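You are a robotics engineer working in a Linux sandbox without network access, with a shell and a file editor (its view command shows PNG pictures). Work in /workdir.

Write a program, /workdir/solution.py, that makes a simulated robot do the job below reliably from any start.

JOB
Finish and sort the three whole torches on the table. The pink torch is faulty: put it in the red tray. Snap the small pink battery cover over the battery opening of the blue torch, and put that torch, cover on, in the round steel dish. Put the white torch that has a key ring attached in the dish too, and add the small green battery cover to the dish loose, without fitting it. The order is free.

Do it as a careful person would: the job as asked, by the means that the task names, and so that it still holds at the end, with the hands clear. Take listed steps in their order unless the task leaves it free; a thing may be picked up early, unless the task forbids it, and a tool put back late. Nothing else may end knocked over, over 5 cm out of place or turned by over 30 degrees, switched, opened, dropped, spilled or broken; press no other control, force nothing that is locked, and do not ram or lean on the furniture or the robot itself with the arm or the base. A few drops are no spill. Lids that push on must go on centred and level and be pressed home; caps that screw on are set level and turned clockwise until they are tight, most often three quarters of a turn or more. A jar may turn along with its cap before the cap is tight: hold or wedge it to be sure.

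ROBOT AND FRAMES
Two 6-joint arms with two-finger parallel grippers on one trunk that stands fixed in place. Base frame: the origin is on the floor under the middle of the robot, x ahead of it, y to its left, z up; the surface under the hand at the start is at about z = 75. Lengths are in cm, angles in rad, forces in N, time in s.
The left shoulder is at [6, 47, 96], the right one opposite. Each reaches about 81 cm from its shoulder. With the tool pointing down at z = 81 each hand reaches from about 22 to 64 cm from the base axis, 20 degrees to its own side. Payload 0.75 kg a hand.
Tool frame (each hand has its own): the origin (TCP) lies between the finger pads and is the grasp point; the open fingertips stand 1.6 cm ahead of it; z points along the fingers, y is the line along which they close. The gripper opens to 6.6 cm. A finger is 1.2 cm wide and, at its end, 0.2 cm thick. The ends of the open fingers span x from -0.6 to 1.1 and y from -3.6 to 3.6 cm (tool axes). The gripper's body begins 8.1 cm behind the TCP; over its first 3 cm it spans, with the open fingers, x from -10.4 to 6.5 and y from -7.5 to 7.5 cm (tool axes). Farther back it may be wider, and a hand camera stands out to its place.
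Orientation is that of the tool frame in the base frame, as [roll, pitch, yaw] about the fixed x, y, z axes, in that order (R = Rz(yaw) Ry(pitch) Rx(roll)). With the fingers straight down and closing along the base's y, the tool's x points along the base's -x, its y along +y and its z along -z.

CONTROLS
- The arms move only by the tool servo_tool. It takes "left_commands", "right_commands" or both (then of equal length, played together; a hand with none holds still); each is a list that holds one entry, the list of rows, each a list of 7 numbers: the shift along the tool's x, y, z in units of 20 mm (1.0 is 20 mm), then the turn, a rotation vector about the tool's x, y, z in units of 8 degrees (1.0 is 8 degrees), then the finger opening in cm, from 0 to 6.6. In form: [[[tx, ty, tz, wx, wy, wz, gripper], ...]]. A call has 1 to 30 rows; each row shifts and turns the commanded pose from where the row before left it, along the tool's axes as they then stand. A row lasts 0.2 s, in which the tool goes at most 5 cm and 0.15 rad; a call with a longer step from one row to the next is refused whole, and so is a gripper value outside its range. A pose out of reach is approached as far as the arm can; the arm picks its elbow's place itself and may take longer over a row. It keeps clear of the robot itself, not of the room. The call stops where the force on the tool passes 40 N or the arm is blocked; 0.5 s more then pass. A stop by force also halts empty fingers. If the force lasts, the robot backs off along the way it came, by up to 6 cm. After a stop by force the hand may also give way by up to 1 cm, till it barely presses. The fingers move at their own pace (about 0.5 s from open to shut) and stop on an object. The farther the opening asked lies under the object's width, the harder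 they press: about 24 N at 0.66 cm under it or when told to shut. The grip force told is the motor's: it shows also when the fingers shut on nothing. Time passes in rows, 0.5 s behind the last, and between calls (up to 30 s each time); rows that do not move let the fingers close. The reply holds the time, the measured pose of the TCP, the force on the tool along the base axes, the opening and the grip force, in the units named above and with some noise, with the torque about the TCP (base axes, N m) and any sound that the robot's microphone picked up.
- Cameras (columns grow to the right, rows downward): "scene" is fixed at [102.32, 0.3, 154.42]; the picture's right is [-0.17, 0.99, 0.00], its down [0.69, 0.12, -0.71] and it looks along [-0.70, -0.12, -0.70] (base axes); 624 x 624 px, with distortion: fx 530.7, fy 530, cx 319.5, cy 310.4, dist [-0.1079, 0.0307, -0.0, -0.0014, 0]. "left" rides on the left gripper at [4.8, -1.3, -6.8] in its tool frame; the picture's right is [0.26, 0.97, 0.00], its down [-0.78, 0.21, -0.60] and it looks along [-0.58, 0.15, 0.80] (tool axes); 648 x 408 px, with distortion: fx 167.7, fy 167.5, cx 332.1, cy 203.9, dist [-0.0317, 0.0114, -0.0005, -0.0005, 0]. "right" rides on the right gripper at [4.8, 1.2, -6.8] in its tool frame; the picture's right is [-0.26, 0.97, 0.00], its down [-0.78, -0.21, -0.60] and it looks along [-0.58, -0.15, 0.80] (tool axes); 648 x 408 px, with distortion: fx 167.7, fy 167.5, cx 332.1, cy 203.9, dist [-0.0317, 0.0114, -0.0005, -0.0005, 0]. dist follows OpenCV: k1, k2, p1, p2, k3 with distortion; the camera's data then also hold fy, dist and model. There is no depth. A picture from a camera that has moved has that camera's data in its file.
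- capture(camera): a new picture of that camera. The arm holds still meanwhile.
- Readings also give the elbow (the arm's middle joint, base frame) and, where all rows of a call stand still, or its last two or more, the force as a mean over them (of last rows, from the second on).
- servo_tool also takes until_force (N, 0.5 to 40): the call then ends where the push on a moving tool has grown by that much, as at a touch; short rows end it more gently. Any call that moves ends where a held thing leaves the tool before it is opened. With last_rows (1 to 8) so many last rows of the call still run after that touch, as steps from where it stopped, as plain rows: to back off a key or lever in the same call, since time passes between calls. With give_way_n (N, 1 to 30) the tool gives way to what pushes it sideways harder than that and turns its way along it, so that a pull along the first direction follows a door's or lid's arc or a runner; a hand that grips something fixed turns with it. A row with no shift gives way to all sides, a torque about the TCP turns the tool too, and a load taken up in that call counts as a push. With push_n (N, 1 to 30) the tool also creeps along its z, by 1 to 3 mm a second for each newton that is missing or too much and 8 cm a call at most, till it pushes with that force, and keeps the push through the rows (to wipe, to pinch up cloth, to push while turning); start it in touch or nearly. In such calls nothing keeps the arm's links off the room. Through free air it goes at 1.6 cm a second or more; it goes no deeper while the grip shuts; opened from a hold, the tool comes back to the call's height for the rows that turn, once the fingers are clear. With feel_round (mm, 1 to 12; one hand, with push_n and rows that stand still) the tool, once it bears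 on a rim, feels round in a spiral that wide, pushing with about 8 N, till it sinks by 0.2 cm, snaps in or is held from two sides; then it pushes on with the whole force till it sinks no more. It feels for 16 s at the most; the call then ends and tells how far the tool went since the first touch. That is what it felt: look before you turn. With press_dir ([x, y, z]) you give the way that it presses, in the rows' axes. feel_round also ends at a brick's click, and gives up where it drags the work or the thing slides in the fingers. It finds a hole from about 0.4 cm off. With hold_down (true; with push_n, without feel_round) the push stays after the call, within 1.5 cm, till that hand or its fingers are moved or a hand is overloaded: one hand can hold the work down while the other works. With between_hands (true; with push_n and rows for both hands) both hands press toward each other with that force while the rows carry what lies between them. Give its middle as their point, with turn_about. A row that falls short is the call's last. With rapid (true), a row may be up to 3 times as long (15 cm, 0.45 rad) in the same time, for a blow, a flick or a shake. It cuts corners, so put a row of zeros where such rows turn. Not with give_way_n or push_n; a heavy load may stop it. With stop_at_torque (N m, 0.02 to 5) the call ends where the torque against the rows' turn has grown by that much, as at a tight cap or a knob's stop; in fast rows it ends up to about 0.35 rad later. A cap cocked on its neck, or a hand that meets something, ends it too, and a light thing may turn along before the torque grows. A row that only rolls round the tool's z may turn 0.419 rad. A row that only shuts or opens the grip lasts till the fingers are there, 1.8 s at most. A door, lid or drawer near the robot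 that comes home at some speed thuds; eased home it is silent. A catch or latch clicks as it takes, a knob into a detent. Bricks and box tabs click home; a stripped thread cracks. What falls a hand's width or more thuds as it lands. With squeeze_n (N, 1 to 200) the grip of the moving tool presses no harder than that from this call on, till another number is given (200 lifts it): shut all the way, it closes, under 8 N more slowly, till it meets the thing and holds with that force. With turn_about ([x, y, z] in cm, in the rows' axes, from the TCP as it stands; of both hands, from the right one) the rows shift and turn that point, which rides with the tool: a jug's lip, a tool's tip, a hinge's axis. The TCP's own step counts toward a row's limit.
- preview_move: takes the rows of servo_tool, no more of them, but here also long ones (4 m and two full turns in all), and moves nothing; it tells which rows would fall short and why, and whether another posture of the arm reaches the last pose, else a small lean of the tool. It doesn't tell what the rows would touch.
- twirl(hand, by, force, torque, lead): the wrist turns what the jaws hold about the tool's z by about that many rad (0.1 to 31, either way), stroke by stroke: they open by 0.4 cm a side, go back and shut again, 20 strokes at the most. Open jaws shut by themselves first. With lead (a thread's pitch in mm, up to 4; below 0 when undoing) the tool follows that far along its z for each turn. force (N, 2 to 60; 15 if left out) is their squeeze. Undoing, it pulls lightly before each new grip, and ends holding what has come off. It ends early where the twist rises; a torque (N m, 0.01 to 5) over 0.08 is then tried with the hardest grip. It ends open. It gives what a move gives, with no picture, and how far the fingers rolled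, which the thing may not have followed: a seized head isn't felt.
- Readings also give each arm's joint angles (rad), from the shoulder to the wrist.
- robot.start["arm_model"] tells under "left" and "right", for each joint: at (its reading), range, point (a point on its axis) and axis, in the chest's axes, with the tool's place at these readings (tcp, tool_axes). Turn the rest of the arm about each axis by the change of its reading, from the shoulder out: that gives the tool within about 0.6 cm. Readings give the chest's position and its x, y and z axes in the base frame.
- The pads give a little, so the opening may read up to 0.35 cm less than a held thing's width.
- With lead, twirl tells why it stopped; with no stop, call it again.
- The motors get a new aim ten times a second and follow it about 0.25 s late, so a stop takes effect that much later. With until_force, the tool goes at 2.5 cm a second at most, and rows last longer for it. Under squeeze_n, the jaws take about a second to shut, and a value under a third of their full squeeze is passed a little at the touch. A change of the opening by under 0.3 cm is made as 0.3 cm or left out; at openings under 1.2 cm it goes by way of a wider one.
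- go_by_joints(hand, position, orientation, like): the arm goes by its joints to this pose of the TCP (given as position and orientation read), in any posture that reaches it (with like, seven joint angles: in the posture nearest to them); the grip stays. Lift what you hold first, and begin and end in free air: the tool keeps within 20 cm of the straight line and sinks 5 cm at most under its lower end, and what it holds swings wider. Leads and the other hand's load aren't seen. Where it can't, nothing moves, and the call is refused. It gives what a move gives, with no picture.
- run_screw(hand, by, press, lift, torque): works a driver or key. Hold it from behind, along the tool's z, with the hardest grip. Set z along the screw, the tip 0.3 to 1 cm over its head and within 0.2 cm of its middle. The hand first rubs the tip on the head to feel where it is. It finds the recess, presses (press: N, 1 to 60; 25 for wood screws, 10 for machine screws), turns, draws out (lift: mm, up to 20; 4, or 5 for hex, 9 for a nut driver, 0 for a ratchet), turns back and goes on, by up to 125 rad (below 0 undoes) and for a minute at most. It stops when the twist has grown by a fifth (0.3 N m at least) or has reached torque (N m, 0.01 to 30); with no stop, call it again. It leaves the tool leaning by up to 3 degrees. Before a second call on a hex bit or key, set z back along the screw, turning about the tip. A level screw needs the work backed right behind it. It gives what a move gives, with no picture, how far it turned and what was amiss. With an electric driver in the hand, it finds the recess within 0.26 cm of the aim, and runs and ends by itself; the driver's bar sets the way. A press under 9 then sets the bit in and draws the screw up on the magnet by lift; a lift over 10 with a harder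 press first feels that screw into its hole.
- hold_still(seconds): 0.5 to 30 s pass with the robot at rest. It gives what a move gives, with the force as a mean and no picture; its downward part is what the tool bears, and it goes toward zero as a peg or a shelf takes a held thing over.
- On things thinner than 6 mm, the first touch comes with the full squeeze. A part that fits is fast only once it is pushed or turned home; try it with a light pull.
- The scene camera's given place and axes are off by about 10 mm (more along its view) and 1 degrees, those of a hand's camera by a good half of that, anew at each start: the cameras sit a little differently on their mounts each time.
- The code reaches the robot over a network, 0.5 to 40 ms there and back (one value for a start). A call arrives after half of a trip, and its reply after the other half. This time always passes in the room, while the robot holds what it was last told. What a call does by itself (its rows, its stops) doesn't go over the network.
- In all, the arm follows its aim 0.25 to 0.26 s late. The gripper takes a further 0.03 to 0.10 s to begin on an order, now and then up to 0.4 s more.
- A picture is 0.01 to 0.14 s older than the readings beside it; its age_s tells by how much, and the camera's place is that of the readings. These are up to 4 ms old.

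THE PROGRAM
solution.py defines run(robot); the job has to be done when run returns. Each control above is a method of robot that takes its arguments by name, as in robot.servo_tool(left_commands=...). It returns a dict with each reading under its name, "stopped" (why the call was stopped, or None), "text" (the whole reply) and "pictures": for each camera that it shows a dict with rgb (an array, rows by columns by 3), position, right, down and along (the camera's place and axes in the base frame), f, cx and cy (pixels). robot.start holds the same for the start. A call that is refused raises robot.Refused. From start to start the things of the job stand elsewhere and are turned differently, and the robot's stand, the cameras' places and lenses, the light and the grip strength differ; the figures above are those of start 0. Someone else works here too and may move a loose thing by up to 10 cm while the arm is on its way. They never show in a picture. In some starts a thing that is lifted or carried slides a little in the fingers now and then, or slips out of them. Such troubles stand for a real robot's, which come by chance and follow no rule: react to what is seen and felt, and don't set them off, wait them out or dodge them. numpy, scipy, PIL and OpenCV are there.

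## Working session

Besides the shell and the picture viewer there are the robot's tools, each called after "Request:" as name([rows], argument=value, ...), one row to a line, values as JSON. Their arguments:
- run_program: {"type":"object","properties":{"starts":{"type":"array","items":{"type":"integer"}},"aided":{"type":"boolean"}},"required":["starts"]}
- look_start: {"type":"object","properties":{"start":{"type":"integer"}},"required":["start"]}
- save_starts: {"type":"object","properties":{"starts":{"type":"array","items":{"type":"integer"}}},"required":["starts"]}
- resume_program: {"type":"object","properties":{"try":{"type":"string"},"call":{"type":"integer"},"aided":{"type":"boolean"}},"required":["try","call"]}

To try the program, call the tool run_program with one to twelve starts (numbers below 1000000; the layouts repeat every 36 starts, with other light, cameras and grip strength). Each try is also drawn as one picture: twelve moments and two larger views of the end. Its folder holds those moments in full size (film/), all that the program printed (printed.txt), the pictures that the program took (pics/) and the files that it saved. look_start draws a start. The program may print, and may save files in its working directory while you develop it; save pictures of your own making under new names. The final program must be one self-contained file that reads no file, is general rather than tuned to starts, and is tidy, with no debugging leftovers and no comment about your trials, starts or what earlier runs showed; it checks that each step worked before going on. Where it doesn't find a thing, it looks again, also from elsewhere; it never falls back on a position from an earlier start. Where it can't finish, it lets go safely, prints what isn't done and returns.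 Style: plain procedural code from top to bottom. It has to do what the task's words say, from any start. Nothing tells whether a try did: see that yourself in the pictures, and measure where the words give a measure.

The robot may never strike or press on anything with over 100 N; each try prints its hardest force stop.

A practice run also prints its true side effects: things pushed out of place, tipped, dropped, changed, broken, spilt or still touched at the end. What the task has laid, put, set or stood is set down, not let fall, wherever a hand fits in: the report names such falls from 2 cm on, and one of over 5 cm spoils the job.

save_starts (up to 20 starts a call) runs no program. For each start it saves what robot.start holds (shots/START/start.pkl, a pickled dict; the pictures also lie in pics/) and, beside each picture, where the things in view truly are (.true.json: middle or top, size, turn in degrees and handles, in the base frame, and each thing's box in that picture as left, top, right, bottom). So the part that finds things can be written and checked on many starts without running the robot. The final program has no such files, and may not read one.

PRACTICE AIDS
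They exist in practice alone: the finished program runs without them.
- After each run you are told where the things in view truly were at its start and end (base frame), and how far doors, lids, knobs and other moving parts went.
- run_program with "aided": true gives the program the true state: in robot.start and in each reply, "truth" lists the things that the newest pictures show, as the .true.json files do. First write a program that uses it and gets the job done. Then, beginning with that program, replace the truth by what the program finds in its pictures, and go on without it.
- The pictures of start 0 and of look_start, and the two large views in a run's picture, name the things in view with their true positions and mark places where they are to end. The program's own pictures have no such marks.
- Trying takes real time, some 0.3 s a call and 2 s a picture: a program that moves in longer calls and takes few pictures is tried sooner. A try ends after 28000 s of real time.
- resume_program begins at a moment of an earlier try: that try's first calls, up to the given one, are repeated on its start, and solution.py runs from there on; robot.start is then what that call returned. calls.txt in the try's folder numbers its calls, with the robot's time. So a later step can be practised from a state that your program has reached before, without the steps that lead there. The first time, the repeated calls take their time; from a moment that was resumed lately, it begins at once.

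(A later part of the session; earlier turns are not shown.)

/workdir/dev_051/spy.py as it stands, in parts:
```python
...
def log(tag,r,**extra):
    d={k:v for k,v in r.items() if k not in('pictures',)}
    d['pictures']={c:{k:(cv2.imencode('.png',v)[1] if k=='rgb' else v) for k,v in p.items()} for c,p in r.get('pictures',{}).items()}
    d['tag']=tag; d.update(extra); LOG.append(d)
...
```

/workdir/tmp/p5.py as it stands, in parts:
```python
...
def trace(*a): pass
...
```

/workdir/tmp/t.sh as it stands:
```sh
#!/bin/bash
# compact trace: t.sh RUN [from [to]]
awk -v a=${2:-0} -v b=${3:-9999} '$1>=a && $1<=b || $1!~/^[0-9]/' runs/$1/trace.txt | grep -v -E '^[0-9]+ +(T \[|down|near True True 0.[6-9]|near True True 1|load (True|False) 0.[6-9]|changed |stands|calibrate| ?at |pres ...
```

```bash
cd /workdir; tmp/t.sh 055_start16 100 | grep -v "sight" | head -120; grep -n "robot's body" runs/055_start13/trace.txt | head -2 | cut -c1-600
```

```text
109 SORTED white torch True True
109 reach pink cover 0.8 0.1
109 reach blue torch 0.7 0.2
112 confirm blue torch 0.89 True <[29.32 -7.39 76.51] [ -0.   7. -95.]>
112 pick left blue torch (0, 24, 0, -1.1) 2.36
119  shut 2.17 2.36 [ 0.07 -0.    0.04  0.    0.   -0.  ]
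119 set down blue torch <[38.    0.   78.15] [165.  90.   0.]>
135 confirm blue torch 1.0 True <[38.03 -0.19 78.26] [151.  90. -14.]>
135 pick right blue torch (0, 40, 0, -1.1) 2.36
144  shut 2.15 2.36 [-0.05 -0.    0.05  0.   -0.    0.  ]
145  window 0.52683663
159 confirm pink cover 0.94 True <[35.21  9.98 74.99] [-0. -1. 90.]>
159 pick left pink cover (180, -24, 0, -0.2) 1.27
165  hollow 0.0
170  shut 1.1 1.27 [-0.08  0.   -0.05 -0.   -0.1  -0.  ]
171 !! heard: thud | stopped in row 5 (left hand): the held thing left the tool
171 lost pink cover 0.0
176 set down blue torch <[32.   -2.   78.15] [-180.   90.    0.]>
191 SORTED blue torch False False
191 reach pink cover 0.8 0.3
194 confirm blue torch 1.0 True <[32.17 -1.84 78.17] [  24.   90. -156.]>
194 pick right blue torch (0, 40, 0, -1.1) 2.36
202  shut 2.17 2.36 [ 0.04  0.    0.01  0.   -0.1  -0.  ]
203  window 0.5936927
218 confirm pink cover 0.85 True <[31.34 10.68 75.01] [  -0.   -0. -156.]>
222 set down blue torch <[32.   -2.   78.15] [-180.   90.    0.]>
239 SORTED blue torch False False
239 reach pink cover 0.8 0.3
242 confirm blue torch 0.99 True <[32.15 -2.04 78.17] [  23.   90. -157.]>
242 pick right blue torch (0, 40, 0, -1.1) 2.36
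252  shut 2.15 2.36 [-0.13  0.   -0.16 -0.   -0.1   0.  ]
253  window 0.5973476
267 confirm pink cover 0.86 True <[31.33 10.68 75.01] [  -0.   -0. -156.]>
271 set down blue torch <[32.   -2.   78.15] [-180.   90.    0.]>
287 SORTED blue torch False False
287 reach pink cover 0.8 0.3
290 confirm blue torch 1.0 True <[32.13 -1.94 78.16] [  28.   90. -152.]>
290 pick right blue torch (0, 40, 0, -1.1) 2.36
298  shut 2.17 2.36 [ 0.02  0.   -0.01  0.   -0.1   0.  ]
299  window 0.5996008
312 confirm pink cover 0.86 True <[31.33 10.69 75.01] [  -0.   -0. -156.]>
316 set down blue torch <[32.   -2.   78.15] [-180.   90.    0.]>
332 SORTED blue torch False False
332 reach pink cover 0.8 0.3
335 confirm blue torch 1.0 True <[32.24 -1.89 78.17] [  24.   90. -156.]>
335 pick right blue torch (0, 40, 0, -1.1) 2.36
344  shut 2.15 2.36 [-0.06  0.   -0.14  0.    0.1   0.  ]
345  window 0.61250365
359 confirm pink cover 0.86 True <[31.33 10.67 75.01] [  -0.   -0. -156.]>
363 set down blue torch <[32.   -2.   78.15] [-180.   90.    0.]>
380 SORTED blue torch False False
380 reach pink cover 0.8 0.3
383 confirm blue torch 1.0 True <[31.96 -1.98 78.16] [  23.   90. -156.]>
383 pick right blue torch (0, 40, 0, -1.1) 2.36
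393  shut 2.15 2.36 [-0.11 -0.   -0.03 -0.   -0.2  -0.  ]
394  window 0.6045793
408 confirm pink cover 0.85 True <[31.19 10.62 75.02] [ 0.  1. 25.]>
408 pick left pink cover (180, -24, 0, -0.2) 1.27
414  hollow 0.314
418  shut 1.07 1.27 [ 0.09  0.   -0.06 -0.   -0.   -0.  ]
418 set down pink cover <[28. 10. 75.] [  0.   0. -60.]>
419 !! heard: thud | stopped in row 5 (left hand): the held thing left the tool
419 lost pink cover 0.0
425 set down blue torch <[32.   -4.   78.15] [-165.   90.    0.]>
439 SORTED blue torch False False
439 real time 796
106:153 !! right hand out of reach, approached as far as the arm can: row 2 (row 2: the arm would meet the robot's body; short by 1.1 cm and 0.0 rad)
112:162 !! right hand out of reach, approached as far as the arm can: row 2 (row 2: the arm would meet the robot's body; short by 1.4 cm and 0.0 rad)
```

```bash
cd /workdir; tmp/t.sh 055_start21 100 | grep -v "sight" | head -100
```

```text
100 confirm white torch 0.82 True <[ 65.2  -23.08  76.19] [-98.  -1. -67.]>
100 pick right white torch (0, 0, 21, 2.4) 2.77
110  shut 2.46 2.77 [-0.02 -0.   -0.11  0.   -0.    0.  ]
110 put in white torch <[ 52.02 -14.07  79.53] [-171.  -24.   13.]>
125 SORTED white torch True True
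125 reach pink cover 0.4 0.2
125 reach blue torch 1.2 0.4
128 confirm blue torch 0.71 True <[33.56 -0.74 76.5 ] [  1.   7. -16.]>
128 pick left blue torch (180, 44, 0, -1.1) 2.36
129 !! left hand out of reach, approached as far as the arm can: row 2 (row 2: the arm would meet the robot's body; short by 1.1 c
130  near False True 0.61 <[33.55 -0.74 76.51] [  1.   7. -17.]>
134 reach blue torch 1.2 0.4
137 confirm blue torch 0.67 True <[33.54 -0.74 76.51] [  0.   7. -16.]>
137 pick left blue torch (180, 44, 0, -1.1) 2.36
138 !! left hand out of reach, approached as far as the arm can: row 2 (row 2: the arm would meet the robot's body; short by 0.9 c
139  near False True 0.6 <[33.54 -0.75 76.51] [  0.   7. -16.]>
143 reach blue torch 1.2 0.4
146 confirm blue torch 0.72 True <[33.56 -0.74 76.5 ] [  0.   7. -17.]>
146 pick left blue torch (180, 44, 0, -1.1) 2.36
149  near True True 0.58 <[33.53 -0.74 76.51] [  1.   7. -17.]>
152  near True True 0.38 <[34.07 -0.73 76.5 ] [ 1.  6. -9.]>
156 reach blue torch 1.2 0.4
159 confirm blue torch 0.72 True <[33.56 -0.74 76.5 ] [  0.   7. -17.]>
159 pick left blue torch (180, 44, 0, -1.1) 2.36
162  near True True 0.53 <[33.52 -0.74 76.51] [  1.   7. -16.]>
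164  near True True 0.36 <[33.5  -0.62 76.51] [  1.   6. -10.]>
168 reach blue torch 1.2 0.4
171 confirm blue torch 0.69 True <[33.56 -0.74 76.5 ] [  0.   6. -16.]>
171 pick left blue torch (180, 44, 0, -1.1) 2.36
174  near True True 0.53 <[33.58 -0.75 76.51] [  1.   7. -16.]>
177  near True True 0.33 <[33.73 -0.64 76.49] [  1.   5. -10.]>
181 reach blue torch 1.2 0.4
184 confirm blue torch 0.73 True <[33.57 -0.75 76.49] [  0.   7. -17.]>
184 pick left blue torch (180, 44, 0, -1.1) 2.36
185 !! left hand out of reach, approached as far as the arm can: row 2 (row 2: the arm would meet the robot's body; short by 0.5 c
186  near False True 0.63 <[33.57 -0.75 76.5 ] [  0.   7. -17.]>
190 SORTED blue torch False False
190 reach pink cover 0.4 0.2
190 reach blue torch 1.2 0.4
193 confirm blue torch 0.73 True <[33.57 -0.74 76.5 ] [  1.   7. -17.]>
193 pick left blue torch (180, 44, 0, -1.1) 2.36
196  near True True 0.56 <[33.54 -0.74 76.51] [  1.   7. -16.]>
199  near True True 0.37 <[33.83 -0.68 76.51] [ 1.  5. -9.]>
203 reach blue torch 1.2 0.4
206 confirm blue torch 0.73 True <[33.55 -0.75 76.49] [  0.   7. -16.]>
206 pick left blue torch (180, 44, 0, -1.1) 2.36
212  near True True 0.37 <[33.68 -0.64 76.5 ] [ 1.  5. -9.]>
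216 reach blue torch 1.2 0.4
219 confirm blue torch 0.68 True <[33.56 -0.74 76.5 ] [  0.   6. -16.]>
219 pick left blue torch (180, 44, 0, -1.1) 2.36
222  near True True 0.53 <[33.57 -0.75 76.5 ] [  0.   6. -16.]>
225  near True True 0.39 <[34.32 -0.79 76.49] [ 1.  6. -9.]>
229 reach blue torch 1.2 0.4
232 confirm blue torch 0.7 True <[33.57 -0.74 76.5 ] [  0.   7. -17.]>
232 pick left blue torch (180, 44, 0, -1.1) 2.36
235  near True True 0.56 <[33.55 -0.75 76.5 ] [  1.   7. -16.]>
238  near True True 0.34 <[33.62 -0.64 76.49] [  1.   6. -10.]>
242 reach blue torch 1.2 0.4
245 confirm blue torch 0.71 True <[33.56 -0.74 76.5 ] [  1.   7. -16.]>
245 pick left blue torch (180, 44, 0, -1.1) 2.36
248  near True True 0.56 <[33.55 -0.75 76.51] [  1.   7. -16.]>
251  near True True 0.42 <[34.51 -0.35 76.5 ] [  0.   7. -16.]>
255 reach blue torch 1.2 0.4
258 confirm blue torch 0.71 True <[33.55 -0.75 76.49] [  1.   7. -16.]>
258 pick left blue torch (180, 44, 0, -1.1) 2.36
261  near True True 0.54 <[33.54 -0.75 76.5 ] [  1.   7. -17.]>
263  near True True 0.28 <[33.52 -0.62 76.5 ] [  1.   6. -10.]>
267 SORTED blue torch False False
267 reach pink cover 0.4 0.2
267 reach blue torch 1.2 0.4
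270 confirm blue torch 0.72 True <[33.55 -0.74 76.5 ] [  1.   7. -16.]>
270 pick left blue torch (180, 44, 0, -1.1) 2.36
273  near True True 0.59 <[33.53 -0.73 76.51] [  1.   7. -16.]>
276  near True True 0.4 <[33.56 -0.61 76.5 ] [ 1.  7. -8.]>
280 reach blue torch 1.2 0.4
283 confirm blue torch 0.72 True <[33.55 -0.74 76.5 ] [  0.   7. -16.]>
283 pick left blue torch (180, 44, 0, -1.1) 2.36
286  near True True 0.54 <[33.54 -0.74 76.51] [  1.   7. -16.]>
289  near True True 0.32 <[33.67 -0.65 76.5 ] [ 1.  5. -9.]>
293 reach blue torch 1.2 0.4
296 confirm blue torch 0.71 True <[33.56 -0.74 76.5 ] [  1.   7. -16.]>
296 pick left blue torch (180, 44, 0, -1.1) 2.36
299  near True True 0.56 <[33.54 -0.74 76.5 ] [  1.   6. -16.]>
302  near True True 0.34 <[34.37 -0.4  76.5 ] [  1.   7. -14.]>
306 reach blue torch 1.2 0.4
309 confirm blue torch 0.66 True <[33.58 -0.74 76.51] [  0.   7. -17.]>
309 pick left blue torch (180, 44, 0, -1.1) 2.36
312  near True True 0.56 <[33.54 -0.74 76.51] [  0.   7. -16.]>
315  near True True 0.35 <[33.57 -0.6  76.49] [ 0.  7. -8.]>
319 reach blue torch 1.2 0.4
322 confirm blue torch 0.68 True <[33.59 -0.75 76.5 ] [  1.   7. -16.]>
322 pick left blue torch (180, 44, 0, -1.1) 2.36
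325  near True True 0.58 <[33.54 -0.75 76.51] [  1.   7. -16.]>
328  near True True 0.33 <[33.51 -0.61 76.5 ] [ 1.  7. -8.]>
332 reach blue torch 1.2 0.4
335 confirm blue torch 0.73 True <[33.56 -0.74 76.5 ] [  0.   7. -16.]>
335 pick left blue torch (180, 44, 0, -1.1) 2.36
338  near True True 0.55 <[33.54 -0.74 76.51] [  1.   7. -16.]>
340  near True True 0.42 <[33.53 -0.63 76.5 ] [ 1.  7. -9.]>
342  shut 2.18 2.36 [-0.01 -0.    0.03  0.   -0.   -0.  ]
```

```bash
cd /workdir; tmp/t.sh 055_start19 | grep -v "sight" | head -120
```

```text
26 map 7
27 reach pink torch 0.3 0.3
30 confirm pink torch 0.84 True <[50.33 19.92 76.5 ] [  0.   7. 141.]>
30 pick left pink torch (0, 0, 0, 2.4) 2.6
40  shut 2.44 2.6 [-0.01  0.    0.05 -0.   -0.    0.  ]
40 put in pink torch <[30.95 27.34 77.85] [180.   0. 135.]>
54 SORTED pink torch True True
54 reach green cover 0.2 0.2
56 confirm green cover 0.76 True <[ 30.6  -25.96  74.99] [-0.  0. 28.]>
58 confirm green cover 0 True None
60 SORTED green cover False False
60 reach green cover 0.2 0.2
62 confirm green cover 0.4 True <[ 30.62 -25.91  74.99] [  -0.   -1. -149.]>
64 SORTED green cover False False
84 SORTED green cover False False
84 reach white torch 5.9 5.9
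87 confirm white torch 0.79 True <[ 70.51 -18.11  76.2 ] [-97.   0. -65.]>
87 pick right white torch (0, 0, 42, 2.4) 2.76
95  shut 2.46 2.76 [-0.07  0.   -0.04 -0.   -0.    0.  ]
95 put in white torch <[48.55  1.34 80.14] [-172.  -24.   28.]>
100 put in white torch <[46.06  4.64 80.09] [-170.  -24.   28.]>
115 SORTED white torch True True
115 reach pink cover 1.0 0.2
115 reach blue torch 0.8 0.4
118 confirm blue torch 0.84 True <[30.01  2.85 76.21] [  97.    0. -175.]>
118 pick left blue torch (0, 24, 0, -1.1) 3.27
128  shut 2.98 3.27 [-0.09 -0.   -0.08  0.   -0.1   0.  ]
128 set down blue torch <[30.   -4.   78.15] [45. 90.  0.]>
131  load True 0.52 [-0.03 -0.01 -0.    0.   -0.4  -3.2 ]
134  load False 0.51 [-0.08  0.   -0.01  0.   -0.1  -2.1 ]
146 confirm blue torch 1.0 True <[30.48 -3.88 78.3 ] [-129.   90.  174.]>
148 confirm blue torch 0.99 True <[30.45 -3.83 78.29] [-159.   89.  144.]>
148 pick right blue torch (0, 40, 0, -1.1) 2.36
155  shut 2.14 2.36 [ 0.    0.    0.02 -0.   -0.1   0.  ]
156  window 0.69957304
170 confirm pink cover 0.96 True <[40.53 14.87 75.  ] [ 0. -0. 90.]>
170 pick left pink cover (180, -24, 0, -0.2) 1.27
175  hollow 0.0
180  shut 1.09 1.27 [-0.2  0.   0.  -0.  -0.6 -0. ]
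181 !! heard: thud | stopped in row 8 (left hand): the held thing left the tool
181 lost pink cover 0.0
186 set down blue torch <[32.   -2.   78.15] [-180.   90.    0.]>
193  load True 0.56 [ 0.08 -0.01 -0.04  0.2  -0.5  -1.  ]
203 SORTED blue torch False False
203 reach pink cover 0.8 0.6
203 reach blue torch 100.0 0.5
206 confirm blue torch 0.49 True <[31.94 -2.15 78.15] [ 86.  89. 135.]>
209 reach blue torch 100.0 0.5
212 confirm blue torch 0.56 True <[30.4  -2.63 76.19] [  97.    0. -169.]>
227 confirm blue torch 0.98 True <[32.24 -1.94 78.17] [-32.  90. 148.]>
227 pick right blue torch (0, 40, 0, -1.1) 2.36
233  near True True 0.56 <[32.15 -1.97 78.17] [ -1.  89. 179.]>
235  shut 2.16 2.36 [ 0.06  0.    0.04 -0.   -0.2  -0.  ]
236  window 0.5024775
251 confirm pink cover 0.76 True <[39.02  8.15 75.01] [  0.   0. 106.]>
251 pick left pink cover (180, -24, 0, -0.2) 1.27
254  near True True 0.56 <[39.    8.14 75.02] [  0.   0. 106.]>
256  near True True 0.54 <[38.98  8.16 75.04] [  1.   0. 106.]>
256  hollow 0.263
261  shut 1.09 1.27 [-0.2   0.    0.02 -0.   -0.4  -0.  ]
261 set down pink cover <[32. 10. 75.] [  0.   0. -90.]>
264  load True 0.47 [ 0.21  0.05 -0.06 -0.   -0.9   0.1 ]
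265 !! stopped in row 4 (left hand): the force on the tool passed its limit at 40 N 
266  load True 0.45 [ 0.22  0.08  0.   -0.   -1.4   0.1 ]
267 !! stopped in row 4 (left hand): the force on the tool passed its limit at 40 N 
275 set down blue torch <[32.   -2.   78.15] [-180.   90.    0.]>
282  load True 0.48 [  0.08   0.03   0.61  10.5  -16.4    0.9 ]
292 SORTED blue torch False False
292 reach pink cover 100.0 0.4
294 confirm pink cover 0.77 True <[30.74  8.65 75.01] [   0.   -1. -153.]>
294 pick left pink cover (180, 0, 0, -0.2) 1.27
297  near True True 0.55 <[30.7   8.63 75.02] [   0.   -1. -152.]>
300  near True True 0.53 <[30.65  8.67 75.04] [   1.   -2. -150.]>
300  hollow 0.322
305  shut 1.07 1.27 [-0.09 -0.   -0.04  0.    0.   -0.  ]
305 set down pink cover None
312 reach pink cover 100.0 0.3
314 confirm pink cover 0.75 True <[30.94  8.63 75.01] [   0.   -1. -152.]>
314 pick left pink cover (180, 0, 0, -0.2) 1.27
317  near True True 0.57 <[30.88  8.6  75.03] [   0.   -1. -152.]>
319  near True True 0.54 <[30.86  8.58 75.04] [   1.   -2. -151.]>
319  hollow 0.318
324  shut 1.01 1.27 [-0.04 -0.   -0.02  0.    0.1  -0.  ]
324 set down pink cover None
331 reach pink cover 100.0 0.4
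333 confirm pink cover 0.95 True <[31.09  8.06 75.02] [-0.  1. 28.]>
333 pick left pink cover (0, 0, 0, -0.2) 1.27
338  hollow 0.281
343  shut 1.09 1.27 [-0.09 -0.   -0.06  0.   -0.1   0.  ]
343 set down pink cover None
350 SORTED blue torch False False
350 reach green cover 0.2 0.2
352 confirm green cover 0.52 True <[ 30.59 -25.93  74.98] [-0.  1. 30.]>
354 SORTED green cover False False
354 reach green cover 0.2 0.2
356 confirm green cover 0.38 True <[ 30.62 -25.94  74.99] [-0.  0. 28.]>
358 SORTED green cover False False
378 SORTED green cover False False
378 reach pink cover 100.0 0.3
380 confirm pink cover 0.77 True <[31.19  8.11 75.01] [   0.   -0. -151.]>
380 pick left pink cover (180, 0, 0, -0.2) 1.27
383  near True True 0.56 <[31.15  8.07 75.03] [   0.   -1. -150.]>
386  near True True 0.53 <[31.12  8.04 75.04] [   1.   -2. -151.]>
386  hollow 0.33
391  shut 1.05 1.27 [ 0.01 -0.    0.01  0.    0.    0.  ]
391 set down pink cover None
398 reach pink cover 100.0 0.3
400 confirm pink cover 0.79 True <[31.44  7.7  75.01] [   0.   -1. -152.]>
400 pick left pink cover (180, 0, 0, -0.2) 1.27
403  near True True 0.56 <[31.4   7.68 75.03] [   0.   -1. -152.]>
406  near True True 0.57 <[31.32  7.73 75.04] [   1.   -3. -148.]>
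406  hollow 0.299
411  shut 1.09 1.27 [-0.03  0.   -0.04  0.   -0.1   0.  ]
411 set down pink cover None
418 reach pink cover 100.0 0.3
420 confirm pink cover 0.76 True <[31.49  7.77 75.01] [-0.  1. 29.]>
420 pick left pink cover (0, 0, 0, -0.2) 1.27
423  near True True 0.56 <[31.46  7.75 75.04] [-0.  2. 30.]>
426  near True True 0.55 <[31.44  7.7  75.07] [-1.  3. 30.]>
426  hollow 0.334
```

```bash
cd /workdir; tmp/t.sh 055_start20 | head -130
```

```text
26 map 7
27   sight dish 0.89 <[45.73 -6.73 75.01] [0. 1. 5.]>
27   sight tray 0.85 <[37.22 22.86 75.  ] [  0.  -0. 153.]>
27   sight pink torch 0.8 <[47.05  9.03 76.5 ] [  0.   7. -86.]>
27   sight white torch 0.81 <[ 64.73 -22.78  76.2 ] [-97.  -1. -68.]>
27   sight blue torch 0.83 <[27.41 10.04 76.2 ] [ -98.   -0. -107.]>
27   sight pink cover 0.94 <[35.21 10.26 75.  ] [-0.  0. 92.]>
27   sight green cover 0.91 <[ 22.86 -11.96  75.  ] [   1.    1. -126.]>
27 reach pink torch 0.4 0.4
30 confirm pink torch 0.9 True <[47.11  9.01 76.5 ] [  0.   7. -85.]>
30 pick left pink torch (180, 15, 0, 2.2750000000000004) 2.6
39  shut 2.46 2.6 [ 0.06  0.   -0.01 -0.    0.2   0.  ]
39 put in pink torch <[38.68 21.38 77.89] [178.  22. 135.]>
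54   sight tray 0.8 <[37.22 22.87 75.  ] [ -0.  -1. 153.]>
54   sight pink torch 0.7 <[35.39 21.43 76.2 ] [ 97.  -1. -40.]>
54 SORTED pink torch True True
54 reach green cover 2.0 2.0
57 confirm green cover 0.93 True <[ 22.99 -12.02  74.98] [  -0.    1. -124.]>
57 pick right green cover (0, 24, 0, -0.2) 1.27
63  hollow 0.006
68  shut 0.0 1.27 [ 0.12 -0.    0.02  0.    0.1  -0.  ]
73   sight green cover 0.9 <[ 22.55 -11.9   75.  ] [   1.    1. -141.]>
73 SORTED green cover False False
73 reach green cover 0.7 0.7
76 confirm green cover 0.91 True <[ 22.66 -11.97  74.98] [  -0.    1. -139.]>
76 pick right green cover (0, 24, 0, -0.2) 1.27
82  hollow 0.0
87 !! stopped in row 1 (right hand): the force on the tool passed its limit at 40 N 
88  shut 0.0 1.27 [ 0.04 -0.    0.07  0.    0.   -0.  ]
93   sight green cover 0.9 <[ 22.53 -11.93  75.  ] [   1.    1. -143.]>
93 SORTED green cover False False
93 reach green cover 0.6 0.6
96 confirm green cover 0.91 True <[ 22.65 -12.    74.98] [  -0.    1. -141.]>
96 pick right green cover (0, 24, 0, -0.2) 1.27
101  hollow 0.0
106  shut 0.0 1.27 [ 0.19 -0.    0.03 -0.    0.5  -0.  ]
111   sight green cover 0.92 <[ 22.56 -12.18  75.  ] [   0.    0. -151.]>
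111 SORTED green cover False False
111 reach white torch 1.8 1.8
114 confirm white torch 0.75 True <[ 64.79 -22.77  76.19] [-98.  -0. -68.]>
114 pick right white torch (0, 0, 21, 2.4) 2.77
124  shut 2.46 2.77 [-0.05  0.   -0.14 -0.   -0.1  -0.  ]
124 put in white torch <[43.22 -7.69 78.04] [-180.    0. -135.]>
139   sight white torch 0.61 <[44.23 -5.03 76.2 ] [ -97.    0. -136.]>
139 SORTED white torch True True
139 reach pink cover 3.9 0.2
139 reach blue torch 0.8 0.4
141 confirm blue torch 0.88 True <[28.11  9.58 76.5 ] [   1.    7. -117.]>
143 confirm blue torch 0.9 True <[28.1   9.58 76.51] [   0.    7. -117.]>
143 pick left blue torch (0, 24, 0, -1.1) 2.36
152  shut 2.16 2.36 [-0.05 -0.   -0.06  0.    0.   -0.  ]
152 set down blue torch <[38.    2.   78.15] [165.  90.   0.]>
170 confirm blue torch 0.24 True <[38.86  2.49 78.26] [ 66.  88. -84.]>
173   sight blue torch 0.77 <[37.81  1.8  78.15] [-20.  89. 174.]>
176 confirm blue torch 0.1 True <[38.92  1.72 78.15] [ -17.   89. -180.]>
179   sight blue torch 0.78 <[37.8   1.8  78.15] [-16.  89. 179.]>
184   sight blue torch 0.64 <[37.88  1.75 78.15] [  -3.   88. -170.]>
186   sight blue torch 0.7 <[38.06  1.69 78.15] [114.  89. -51.]>
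193   sight blue torch 0.58 <[37.29  4.05 76.2 ] [ 97.  -0. -78.]>
198   sight blue torch 0.78 <[37.81  1.8  78.15] [-23.  89. 172.]>
198 SORTED blue torch False False
198 reach pink cover 3.9 0.2
201 confirm blue torch 0.99 True <[37.94  1.74 78.15] [  55.   90. -112.]>
201 pick right blue torch (0, 40, 0, -1.1) 2.36
208  shut 2.14 2.36 [ 0.01 -0.   -0.02  0.   -0.    0.  ]
209  window 0.59587574
221 confirm pink cover 0.94 True <[35.28 10.18 74.99] [ 0. -1. 89.]>
221 pick left pink cover (180, -24, 0, -0.2) 1.27
226  hollow 0.0
231  shut 1.08 1.27 [-0.08  0.   -0.06 -0.   -0.2  -0.  ]
232 !! heard: thud | stopped in row 10 (left hand): the held thing left the tool
232 lost pink cover 0.0
237   sight pink cover 0.58 <[34.68 22.16 75.  ] [ 0. -0. 97.]> 0.57 [32.4  22.96]
237 set down blue torch <[32.   -2.   78.15] [-180.   90.    0.]>
253   sight blue torch 0.82 <[32.1  -1.91 78.15] [ -1.  89. 180.]> 0.64 [29.95 -0.9 ]
253   sight pink cover 0.58 <[32.4  23.02 75.  ] [  0.   0. 119.]> 0.57 [34.67 22.14]
253 SORTED blue torch False False
254   sight pink cover 0.59 <[34.64 22.19 75.  ] [ 0. -0. 96.]> 0.57 [32.41 22.99]
270   sight pink cover 0.59 <[42.09 -1.79 75.  ] [-0. -0. 46.]>
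273   sight blue torch 0.83 <[32.08 -1.89 78.15] [ -8.  89. 172.]> 0.6 [29.97 -0.94]
273   sight pink cover 0.58 <[34.66 22.18 75.  ] [ 0. -0. 97.]> 0.58 [32.33 23.09]
273 SORTED blue torch False False
273 reach green cover 0.7 0.7
276 confirm green cover 0.9 True <[ 22.59 -12.24  75.  ] [  -0.    0. -150.]>
276 pick right green cover (180, 24, 0, -0.2) 1.27
280  hollow 0.0
284  shut 0.99 1.27 [ 0.    0.   -0.05  0.   -0.1  -0.  ]
284 put in green cover <[46.39 -7.99 77.32] [180.  24. -75.]>
285 !! stopped in row 3 (right hand): the held thing left the tool
285 lost green cover 0.0
290   sight pink cover 0.59 <[34.67 22.16 75.  ] [ 0. -1. 97.]> 0.57 [32.42 22.97]
290   sight green cover 0.91 <[ 22.09 -12.31  75.  ] [   1.    1. -153.]>
290 SORTED green cover False False
290 reach green cover 0.8 0.8
293 confirm green cover 0.9 True <[ 22.09 -12.39  75.  ] [  -0.    1. -152.]>
293 pick right green cover (180, 24, 0, -0.2) 1.27
299  hollow 0.0
304  shut 1.08 1.27 [-0.05  0.   -0.08 -0.   -0.1  -0.  ]
304 put in green cover <[46.4  -8.02 77.27] [180.  24. -75.]>
305 !! stopped in row 12 (right hand): the held thing left the tool
305 lost green cover 0.0
309   sight pink cover 0.57 <[34.64 22.2  75.  ] [ 0. -0. 96.]> 0.57 [32.42 22.98]
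309   sight green cover 0.86 <[ 34.   -13.29  75.  ] [   1.   -0. -154.]>
309 SORTED green cover False False
309 reach green cover 0.4 0.4
312 confirm green cover 0.76 True <[ 34.44 -13.33  75.  ] [-0.  0. 23.]>
312 pick right green cover (180, 0, 0, -0.2) 1.27
317  hollow 0.215
322  shut 0.23 1.27 [ 0.22 -0.   -0.14  0.    0.6  -0.  ]
325 !! heard: thud
327   sight pink cover 0.58 <[34.67 22.16 75.  ] [ 0. -0. 97.]> 0.57 [32.4  22.99]
327   sight green cover 0.87 <[ 34.62 -17.97  75.  ] [ -0.   1. 117.]>
327 SORTED green cover False False
328   sight pink cover 0.6 <[34.66 22.16 75.  ] [ 0. -1. 96.]> 0.58 [32.31 23.12]
333   sight pink cover 0.66 <[41.84 -2.06 75.  ] [ 0. -1. 47.]>
347   sight blue torch 0.82 <[32.08 -1.9  78.15] [-10.  89. 171.]> 0.63 [29.87 -0.81]
347   sight pink cover 0.57 <[34.65 22.16 75.  ] [ 0. -0. 96.]> 0.56 [32.43 22.98]
347 SORTED blue torch False False
348   sight pink cover 0.57 <[34.64 22.21 75.  ] [ 0. -0. 97.]> 0.56 [32.39 23.  ]
350   sight pink cover 0.55 <[34.98 21.32 75.  ] [  0.  -0. -69.]>
353   sight pink cover 0.74 <[41.83 -2.04 75.  ] [ 0. -0. 47.]>
355 reach pink cover 100.0 25.4
355 draw right 15.0 0.8 <[41.74 -1.86 76.98] [180.   0. -61.]> [-0.48  0.87 -0.  ]
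366  drawn [-1.37  3.69  0.19  0.6  -0.9  -0.5 ] [18.2 24.4  8.1]
370   sight pink cover 0.59 <[32.4  22.98 75.  ] [  0.   0. 119.]> 0.57 [34.64 22.21]
375   sight pink cover 0.9 <[40.67  0.82 75.  ] [   0.    1. -130.]>
377 reach pink cover 100.0 1.9
380 confirm pink cover 0.75 True <[40.54  1.01 75.01] [ 0.  0. 48.]>
380 pick left pink cover (180, -24, 0, -0.2) 1.27
386  near True True 0.54 <[40.6   1.04 75.04] [ 0.  1. 51.]>
```

```bash
cd /workdir; for d in runs/05*; do if [ -f $d/trace.txt ]; then echo "== $d: $(grep -E ' pick |lost|shut 0\.[0-5]' $d/trace.txt | sed -E 's/^[0-9]+ +//; s/pick (l|r)[a-z]+ (pink|green|white|blue) (torch|cover).*/\1:\2\3/; s/lost.*/DROP/; s/shut.*/MISS/' | sed 's/pinktorch/PT/; s/whitetorch/WT/; s/bluetorch/BT/; s/pinkcover/pc/; s/greencover/gc/' | uniq -c | awk '{printf "%s%s ", $2, ($1>1? "x"$1:"")}')"; fi; done; grep -l "left the tool" runs/*/trace.txt runs/*/printed.txt 2>/dev/null
```

```text
== runs/050_start12: 
== runs/051_start1: l:PT r:gc r:WT l:pc r:BT l:pc 
== runs/051_start12: l:PT r:gc r:WT r:BTx2 l:pc 
== runs/051_start2: l:PT r:gc r:WT l:BT r:BTx2 l:pc 
== runs/051_start3: l:PT r:gc r:WT r:BTx2 l:pc 
== runs/052_start10: l:PT r:gc r:WT l:BT r:BT l:pc MISS r:BTx3 l:pc 
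== runs/052_start5: l:PTx2 r:gc r:WT l:BT r:BT l:pc 
== runs/052_start6: l:PT r:gc r:WT l:pc l:BT r:BT 
== runs/052_start7: l:PT r:gc r:WT l:pc r:BT l:BT r:BT l:pc 
== runs/052_start8: l:PT r:gc DROP r:WT l:pc l:BT r:BTx2 l:pc 
== runs/052_start9: l:PT r:gc r:WT r:BTx2 l:pc DROP r:BTx30 l:pc 
== runs/053_start10: l:PT r:gc r:WT l:pc MISS l:pc MISS l:pcx3 MISS l:pc MISS 
== runs/053_start32: l:PT r:gc r:WT l:pcx4 MISS r:pcx2 
== runs/053_start6: l:PT r:gc MISS r:gc r:WT l:pc l:BT r:BTx2 l:pc 
== runs/053_start9: l:PT r:gc r:WT r:BTx2 l:pc DROP r:pc MISS r:pc MISS r:pc r:BT l:pcx3 r:BT l:pcx3 r:BT l:pc 
== runs/054_start10: l:BT r:BT l:pc 
== runs/054_start32: r:BTx2 l:pc 
== runs/055_start11: l:PT r:gc r:WT r:BTx2 l:pc 
== runs/055_start13: l:PT r:gc r:WT l:pc r:BTx5 l:pc r:BTx29 
== runs/055_start15: l:PT r:gc r:WT r:pc r:BT l:pc 
== runs/055_start16: l:PT r:gc r:WT l:BT r:BT l:pc DROP r:BTx5 l:pc DROP 
== runs/055_start17: l:PT r:gc r:WT r:BTx2 l:pc 
== runs/055_start18: l:PT r:gc r:WT r:BT l:pc 
== runs/055_start19: l:PT r:WT l:BT r:BT l:pc DROP r:BT l:pcx11 MISS l:pc MISS 
== runs/055_start20: l:PT r:gc MISS r:gc MISS r:gc MISS r:WT l:BT r:BT l:pc DROP r:gc DROP r:gc DROP r:gc MISS l:pcx6 
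== runs/055_start21: l:PT r:gc MISS r:gc r:WT l:BTx18 l:pc r:BT l:pc DROP l:pc MISS l:pc MISS l:pcx2 
== runs/055_start22: l:PT r:gc r:WT r:BTx3 l:pc 
runs/034_start0/trace.txt
runs/035_start0/trace.txt
runs/052_start8/trace.txt
runs/052_start9/trace.txt
runs/053_start32/trace.txt
runs/053_start9/trace.txt
runs/055_start16/trace.txt
runs/055_start19/trace.txt
runs/055_start20/trace.txt
runs/009_start0/printed.txt
runs/017_start0/printed.txt
```

```bash
cd /workdir; cat dev/models.py dev/col.py dev/shape.py; cat dev/spy.py | head -60; cat tmp/v.py
```

```text
# ---------------------------------------------------------------- the things

# Cross-sections (x, half width, bottom, top) in cm. A torch's x runs from its tail to its lens and its z
# through the battery opening; a cover's x runs from its round end, with the screw hole, to its square end.
TORCH_SECTIONS = [(-3.15, 0.1, -0.18, 0.19), (-3.0, 0.5, -0.66, 0.83), (-2.6, 0.84, -1.16, 1.33),
                  (-2.0, 1.07, -1.44, 1.64), (-1.2, 1.18, -1.52, 1.76), (-0.4, 1.17, -1.54, 1.74),
                  (0.3, 1.06, -1.35, 1.5), (0.8, 1.03, -1.0, 1.21), (1.3, 1.145, -1.0, 1.27),
                  (2.2, 1.3, -1.11, 1.37), (3.15, 1.3, -1.3, 1.44)]
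COVER_SECTIONS = [(-1.8, 0.03, 0.01, 0.07), (-1.7, 0.33, -0.03, 0.2), (-1.4, 0.52, -0.04, 0.25),
                  (-0.8, 0.62, -0.1, 0.36), (0.0, 0.635, -0.1, 0.38), (1.0, 0.615, -0.08, 0.35),
                  (1.65, 0.57, -0.04, 0.29), (1.8, 0.35, -0.04, 0.23)]
OPENING = [(-1.777, 0.414, 1.53), (-0.169, 0.414, 1.53), (-0.169, -0.414, 1.53), (-1.777, -0.414, 1.53)]
TORCH = make_shape(TORCH_SECTIONS, 2.25)
OPEN_TORCH = make_shape(TORCH_SECTIONS, 2.25, OPENING)
COVER = make_shape(COVER_SECTIONS, 2.6)
COVER_TOP = 0.38
STANDING = frame([0, 0, 1.5], turn([0, np.radians(7), 0]))      # a torch on its narrow side
SEAT = frame([-1.02, 0, 1.6])                                    # the fitted cover in the torch's frame


def on_table(x, y, yaw):
    return frame([x, y, TABLE], turn([0, 0, yaw]))


def heading(pose):
    return np.arctan2(pose[1, 0], pose[0, 0])


def is_on_lens(pose):
    return pose[2, 0] < -0.7


def is_lying(pose):
    return abs(pose[2, 1]) > 0.7


def bright_blue(view):
    return view["rgb"][..., 2].astype(np.float32)


def blueness(view):
    red, _, blue = view["rgb"].astype(np.float32).transpose(2, 0, 1)
    return blue + 1.5 * np.maximum(blue - red, 0)


def pinkness(view):
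    return view["rgb"].astype(np.float32) @ np.float32([1.5, -3, 1.5])


def redness(view):
    return view["rgb"].astype(np.float32) @ np.float32([1, -1, 0])


def circle(radius, z):
    return [(radius * np.cos(angle), radius * np.sin(angle), z) for angle in np.arange(36) * np.pi / 18]


def oblong(length, width, z):
    return [(x * length / 2, y * width / 2, z) for x, y in ((1, 1), (-1, 1), (-1, -1), (1, -1))]


DISH = make_vessel(circle(5.95, 3.3), circle(4.55, 0.1), 0.4)
TRAY = make_vessel(oblong(11.7, 13.7, 3.4), oblong(10, 12, 0), 1.0)
LYING = [frame([0, 0, 1.2], turn([roll, 0, 0])) for roll in (1.7, -1.7)]
ON_LENS = frame([0, 0, 3.15], turn([0, np.pi / 2, 0]))
TIPPING = [frame([0, 0, 1.85], turn([0, pitch, 0])) for pitch in (-1.8, 1.8)]    # a cover on end, about to fall over
ALL_ROUND = np.radians(np.arange(0, 360, 15))


def make_things():
    """What is known of each thing beforehand; its pose is None until it has been seen."""
    torch = {"shape": TORCH, "rests": [STANDING, *LYING], "yaws": ALL_ROUND, "length": 6.3, "level": 1.4, "cell": 0.22,
             "image": bright_blue, "flat": False, "merit": 0.65}
    cover = {"shape": COVER, "rests": [np.eye(4)], "yaws": ALL_ROUND, "length": 3.6, "level": 0.2, "cell": 0.16,
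             "image": bright_blue, "flat": True, "merit": 0.68, "hollow up": False}
    vessel = {"rests": [np.eye(4)], "level": 3.3, "cell": 0.3, "merit": 0.6}
    things = {"dish": {**vessel, "shape": DISH, "colour": "pale", "yaws": ALL_ROUND[:1], "length": 13,
                       "image": bright_blue, "rim share": 0.3},
              "tray": {**vessel, "shape": TRAY, "colour": "red", "yaws": ALL_ROUND[:12], "length": 17,
                       "image": redness, "rim share": 0.55},
              "pink torch": dict(torch, colour="pink"), "white torch": dict(torch, colour="white", merit=0.72),
              "blue torch": dict(torch, colour="blue", shape=OPEN_TORCH, image=blueness, rests=[*torch["rests"], ON_LENS]),
              "pink cover": dict(cover, colour="pink"), "green cover": dict(cover, colour="green")}
    return {name: dict(thing, name=name, pose=None, vessel=None, misses=[]) for name, thing in things.items()}


# ---------------------------------------------------------------- colours

GROUND = np.array([56, 57, 63.0])           # the table's dark ground in neutral light
HUES = [("white", 240, 241, 239), ("white", 244, 244, 233), ("blue", 198, 228, 246), ("blue", 140, 180, 215), ("pink", 245, 211, 228),
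        ("pink", 215, 160, 185), ("pink", 150, 90, 112), ("green", 140, 224, 166), ("green", 80, 165, 105),
        ("red", 232, 100, 88), ("red", 175, 50, 42), ("other", 240, 230, 192), ("other", 125, 105, 80),
        ("other", 100, 130, 205), ("other", 100, 170, 50), ("other", 100, 160, 160)]


def colour_cast(view):
    """The tint of the picture, from the darker half of the table's ground."""
    pixels = project(view, level_grid((20, -45), (100, 180), 0.5, TABLE))
    seen = sample(cv2.blur(view["rgb"].astype(np.float32), (3, 3)), pixels)[inside(view, pixels)]
    if len(seen) < 100:
        return np.ones(3)
    coolness = (seen[:, 2] - seen[:, 0]) / (seen.sum(1) + 30)
    low, high = np.quantile(coolness, [0.7, 0.92])
    cast = np.median(seen[(coolness >= low) & (coolness <= high)], axis=0) / GROUND
    return cast / cast.mean()


def colour_masks(view):
    """For each colour, how light the picture is where it has that colour; "pale" is any colour of a torch or
    cover, and "burnt" too bright to tell."""
    if "masks" not in view:
        rgb = cv2.GaussianBlur(view["rgb"].astype(np.float32), (0, 0), 0.6) + 1
        cast, misses = colour_cast(view), []
        for _, *hue in HUES:
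            hue = np.float32(hue * cast)
            expected = rgb[..., hue.argmin(), None] * (hue / hue.min())
            misses.append(np.log(np.minimum(expected, 255) / rgb).std(-1) + (expected[..., hue.argmax()] > 380))
        misses[0] -= 0.004
        misses[1] -= 0.006
        names = np.array([hue[0] for hue in HUES])[np.argmin(misses, axis=0)]
        light = np.clip((rgb.max(-1) - 85) / 170, 0, 1)
        view["masks"] = {name: light * (names == name) for name in ("white", "blue", "pink", "green", "red", "other")}
        view["masks"]["pale"] = sum(view["masks"][name] for name in ("white", "blue", "pink", "green"))
        view["masks"]["burnt"] = view["masks"]["white"] * (rgb.max(-1) > 245)
    return view["masks"]


# ---------------------------------------------------------------- shapes and their outlines in a picture

def make_shape(sections, squareness, window=()):
    """A body given by its cross-sections (x, half width, bottom, top), and the corners of a dark window in it."""
    sections = np.array(sections, float)
    arc = np.r_[0, np.cumsum(np.linalg.norm(np.diff(sections, axis=0), axis=1))]
    x, half, bottom, top = PchipInterpolator(arc, sections)(np.linspace(0, arc[-1], 48)).T[:, :, None]
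    around = np.arange(-1, 34) * np.pi / 16
    cos, sin = (np.sign(c) * np.abs(c) ** (2 / squareness) for c in (np.cos(around), np.sin(around)))
    points = np.stack([x + 0 * cos, half * cos, (top + bottom) / 2 + (top - bottom) / 2 * sin], -1)
    normals = np.cross(np.gradient(points, axis=1), np.gradient(points, axis=0))
    points, normals = points[:, 1:-1], normals[:, 1:-1]
    normals /= np.linalg.norm(normals, axis=-1, keepdims=True) + 1e-12
    ends = np.ones_like(normals[:1]) * [1, 0, 0]
    return {"points": np.vstack([points[:1], points, points[-1:]]), "normals": np.vstack([-ends, normals, ends]),
            "window": along_edges([*window, *window[:1]], 0.07), "skin": points[np.r_[0:47:3, 47], ::2].reshape(-1, 3),
            "parts": [(1.0, points[np.r_[first:min(first + 6, 47):2, min(first + 6, 47)], ::2].reshape(-1, 3))
                      for first in range(0, 47, 6)]}


def make_vessel(rim, floor, wall_shade):
    """An open vessel given by the corners of its rim and of its floor, anticlockwise from above."""
    rings = np.linspace(floor, rim, 8)
    count = int(np.linalg.norm(rings[-1, 1] - rings[-1, 0]) / 0.4) + 1
    skin = np.linspace(rings, np.roll(rings, 1, axis=1), count, endpoint=False)
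    return {"points": np.zeros((0, 0, 3)), "normals": np.zeros((0, 0, 3)), "window": along_edges([*rim, rim[0]], 0.4),
            "skin": skin.reshape(-1, 3), "mouth": np.vstack([skin[:, -1].reshape(-1, 3) * [part, part, 1]
                                                             for part in np.arange(0.1, 1, 0.15)]),
            "parts": [(wall_shade, rings[-1]), (1.0, rings[0])]}


def along_edges(corners, spacing):
    """Points along a chain of straight edges, clear of the corners, each with the edge's direction."""
    found = [np.zeros((0, 6))]
    for first, second in zip(np.array(corners), np.array(corners)[1:]):
        length = np.linalg.norm(second - first)
        parts = np.linspace(0.2, 0.8, int(0.6 * length / spacing) + 2)[:, None]
        found.append(np.c_[first + parts * (second - first), np.ones_like(parts) * (second - first) / length])
    return np.vstack(found)


def outline(shape, pose, view):
    """The edges of a shape, in its own frame, as the camera sees them: points and directions."""
    eye = carry(inv(pose), view["pose"][:3, 3])
    facing = ((shape["points"] - eye) * shape["normals"]).sum(-1)
    both, found = np.concatenate([shape["points"], shape["normals"]], -1), []
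    for here, there in ((np.s_[:-1], np.s_[1:]), (np.s_[:, :-1], np.s_[:, 1:])):
        turning = facing[here] * facing[there] < 0
        part = (facing[here] / (facing[here] - facing[there] + 1e-12))[turning][:, None]
        found.append(both[here][turning] * (1 - part) + both[there][turning] * part)
    found = np.vstack(found)
    along = np.cross(found[:, 3:], found[:, :3] - eye)
    along /= np.linalg.norm(along, axis=1, keepdims=True) + 1e-9
    toward = eye - shape["window"][:, :3]
    in_view = toward[:, 2] > 0.35 * np.linalg.norm(toward, axis=1)
    return np.vstack([np.c_[found[:, :3], along], shape["window"][in_view]])


def edge_pixels(view, pose, edges):
    """Pixels of edge points, and the directions in the picture that lead off the thing."""
    pixels = project(view, carry(pose, edges[:, :3]))
    along = project(view, carry(pose, edges[:, :3] + 0.02 * edges[:, 3:])) - pixels
    along /= np.linalg.norm(along, axis=1, keepdims=True) + 1e-9
    return pixels, np.c_[-along[:, 1], along[:, 0]]


def fit_pose(shape, pose, views, image_of, slack, reaches=(6, 3, 2, 2)):
    """Moves a shape, within its slack, onto the edges at which image_of(view) falls off.
    Returns the pose and the share of the outline that was found."""
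    start, step, slack = pose, np.zeros(6), np.array(slack, float)
    images = [-image_of(view) for view in views]
    for reach in reaches:
        found, count = [], 0
        for view, image in zip(views, images):
            edges = outline(shape, pose, view)
            pixels, normals = edge_pixels(view, pose, edges)
            offsets, strength = steepest_rise(image, pixels, normals, reach)
            clear = (strength > 7) & inside(view, pixels, 3)
            found.append((view, edges[clear, :3], (pixels + normals * offsets[:, None])[clear], normals[clear]))
            count += len(edges)

        def misses(step):
            return np.concatenate([((project(view, carry(nudged(start, step), points)) - seen) * normals).sum(1)
                                   for view, points, seen, normals in found])

        step = least_squares(lambda step: np.r_[robust(misses(step)[:, None], 0.2 * reach) / 2, step / slack],
                             step, x_scale=[1, 1, 1, .3, .3, .3], method="lm").x
        pose = nudged(start, step)
    return pose, (np.abs(misses(step)) < 0.8).sum() / max(count, 1)


# ---- development only
import pickle, time, os, traceback
np.set_printoptions(suppress=True,linewidth=220,precision=2)
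LOG=[]; OUT=open('trace.txt','w'); QUIET=[0]
def fmt(a):
    if isinstance(a,tuple): return ' '.join(map(fmt,a))
    if isinstance(a,np.ndarray) and a.shape==(4,4): return '<%s %s>'%(a[:3,3],np.degrees(Rotation.from_matrix(a[:3,:3]).as_euler('xyz')).round(0))
    if isinstance(a,np.ndarray) and a.shape==(6,): return str(np.r_[a[:3],np.degrees(a[3:]).round(1)])
    return str(a)
def trace(*a): print(len(LOG)-1,*map(fmt,a),file=OUT,flush=True)
def log(tag,r,**extra):
    d={k:v for k,v in r.items() if k not in('pictures',)}
    d['pictures']={c:{k:(cv2.imencode('.png',v)[1] if k=='rgb' else v) for k,v in p.items()} for c,p in r.get('pictures',{}).items()}
    d['tag']=tag; d.update(extra); LOG.append(d)
def unlog(d):
    r={k:v for k,v in d.items() if k not in('tag','args')}
    r['pictures']={c:{k:(cv2.imdecode(v,cv2.IMREAD_COLOR) if k=='rgb' else v) for k,v in p.items()} for c,p in d['pictures'].items()}
    return r
class Spy:
    def __init__(s,robot):
        s.robot=robot; s.start=robot.start; s.Refused=robot.Refused; s.old=[]
        if robot.start['clock']>0.5 and 'FRESH' not in globals():
            d,n=open('/workdir/dev/replay.txt').read().split(); s.old=pickle.load(open(f'/workdir/runs/{d}/log.pkl','rb'))[:int(n)+1]; s.start=unlog(s.old[0])
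        log('start',s.start)
    def __getattr__(s,name):
        def f(**k):
            if len(LOG)<len(s.old):
                d=s.old[len(LOG)]; r=unlog(d)
                if d['tag']!=name or repr(d['args'])!=repr(k): trace('MISMATCH',name,d['tag'])
                if d['tag']!=name: raise RuntimeError('replay')
            else: r=getattr(s.robot,name)(**k)
            log(name,r,args=k)
            ex=[l for l in r['text'].split('\n') if not l.startswith(('left_','right_','chest','clock','left joints','right joints','taken','stops so far'))]
            if ex: trace('!!',' | '.join(ex)[:200])
            if r.get('truth') and name=='capture' and k['camera']!='scene':
                p=np.array(r['pictures'][k['camera']]['position'][:2])
                t=[(t['name'][:3],*t['centre'],t['yaw'],t['tilt']) for t in r['truth'] if t['name'] in('covered torch','torch','battery cover') and np.linalg.norm(p-t['centre'][:2])<11]
                if t: trace('      T',t)
            return r
        return f
VIEWS={}; WORLD=[]
_look,_survey,_run=look,survey,run
def look(world,arm):
    v=_look(world,arm); VIEWS[len(LOG)-1]=dict(pose=v['pose'],mount=arm['mount'],located=v['located'],load=arm['load'] and arm['load']['pose']); return v
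def survey(world):
    _survey(world); WORLD.append(world); trace('map',len(world['map']))
def run(robot):
    t=time.time()
    try: _run(Spy(robot))
    except Done:
        try: after(WORLD[0])
        except Exception: traceback.print_exc(); traceback.print_exc(file=OUT)
    except Exception: traceback.print_exc(); traceback.print_exc(file=OUT)
    trace('real time',round(time.time()-t))
    pickle.dump(LOG,open('log.pkl','wb'))
    pickle.dump(dict(views=VIEWS,map=[{k:w[k] for k in('rgb','lens','dist','pose','given')} for w in WORLD[0]['map']] if WORLD else None),open('views.pkl','wb'))
class Done(Exception): pass
def save(world,name):
import sys,glob; sys.path.insert(0,'/workdir/dev')
from util import *
# usage: v.py rundir cols call[:x0,y0,w] ...   (call index as in trace)
d=glob.glob('runs/'+sys.argv[1]+'*')[0]; L=pickle.load(open(d+'/log.pkl','rb')); ims=[]
for a in sys.argv[3:]:
    n,*c=a.split(':'); r=L[int(n)]
    for cam,p in r['pictures'].items():
        i=cv2.imdecode(p['rgb'],cv2.IMREAD_COLOR)[...,::-1].copy()
        if c:
            x,y,w=map(int,c[0].split(',')); i=cv2.copyMakeBorder(i,400,400,400,400,0)[y+400-w//2:y+400+w//2,x+400-w//2:x+400+w//2]; i=cv2.resize(i,(420,420),interpolation=cv2.INTER_CUBIC)
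        cv2.putText(i,f'{n} {cam}',(2,14),0,0.5,(0,255,255),1); ims.append(i)
mont(ims,int(sys.argv[2]))
```

```bash
cd /workdir; cat > tmp/g1.py <<'EOF'
import pickle,glob,re,sys
for d in sorted(glob.glob('runs/05[1-5]*')):
    try: T=open(d+'/trace.txt').read().split('\n'); L=pickle.load(open(d+'/log.pkl','rb'))
    except Exception as e: continue
    cur=None; out=[]
    for i,l in enumerate(T):
        m=re.match(r'(\d+) pick (\w+) (\w+ \w+) (\(.*\))',l)
        if m: cur=m.groups(); hol=None; at=None
        m=re.match(r'(\d+) +hollow (\S+)',l)
        if m: hol=float(m.group(2))
        m=re.match(r'(\d+) +at (.*)',l)
        if m: at=m.group(2)
        m=re.match(r'(\d+) +shut (\S+)',l)
        if m and 'cover' in cur[2] and hol<0.03:
            n=int(m.group(1)); r=L[n]; s=cur[1]
            drop=any('left the tool' in L[k]['text'] for k in range(n,min(n+4,len(L))))
            print(d[5:],n,s[0],cur[2][:1],cur[3],'open',r[s+'_opening'],'F',r[s+'_grasp_force'],'fz',L[n-2][s+'_force'][2],L[n-1][s+'_force'][2],r[s+'_force'][2],at,'DROP' if drop else '')
EOF
python tmp/g1.py
```

```text
Traceback (most recent call last):
  File "/workdir/tmp/g1.py", line 14, in <module>
    if m and 'cover' in cur[2] and hol<0.03:
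                        ~~~^^^
TypeError: 'NoneType' object is not subscriptable
```

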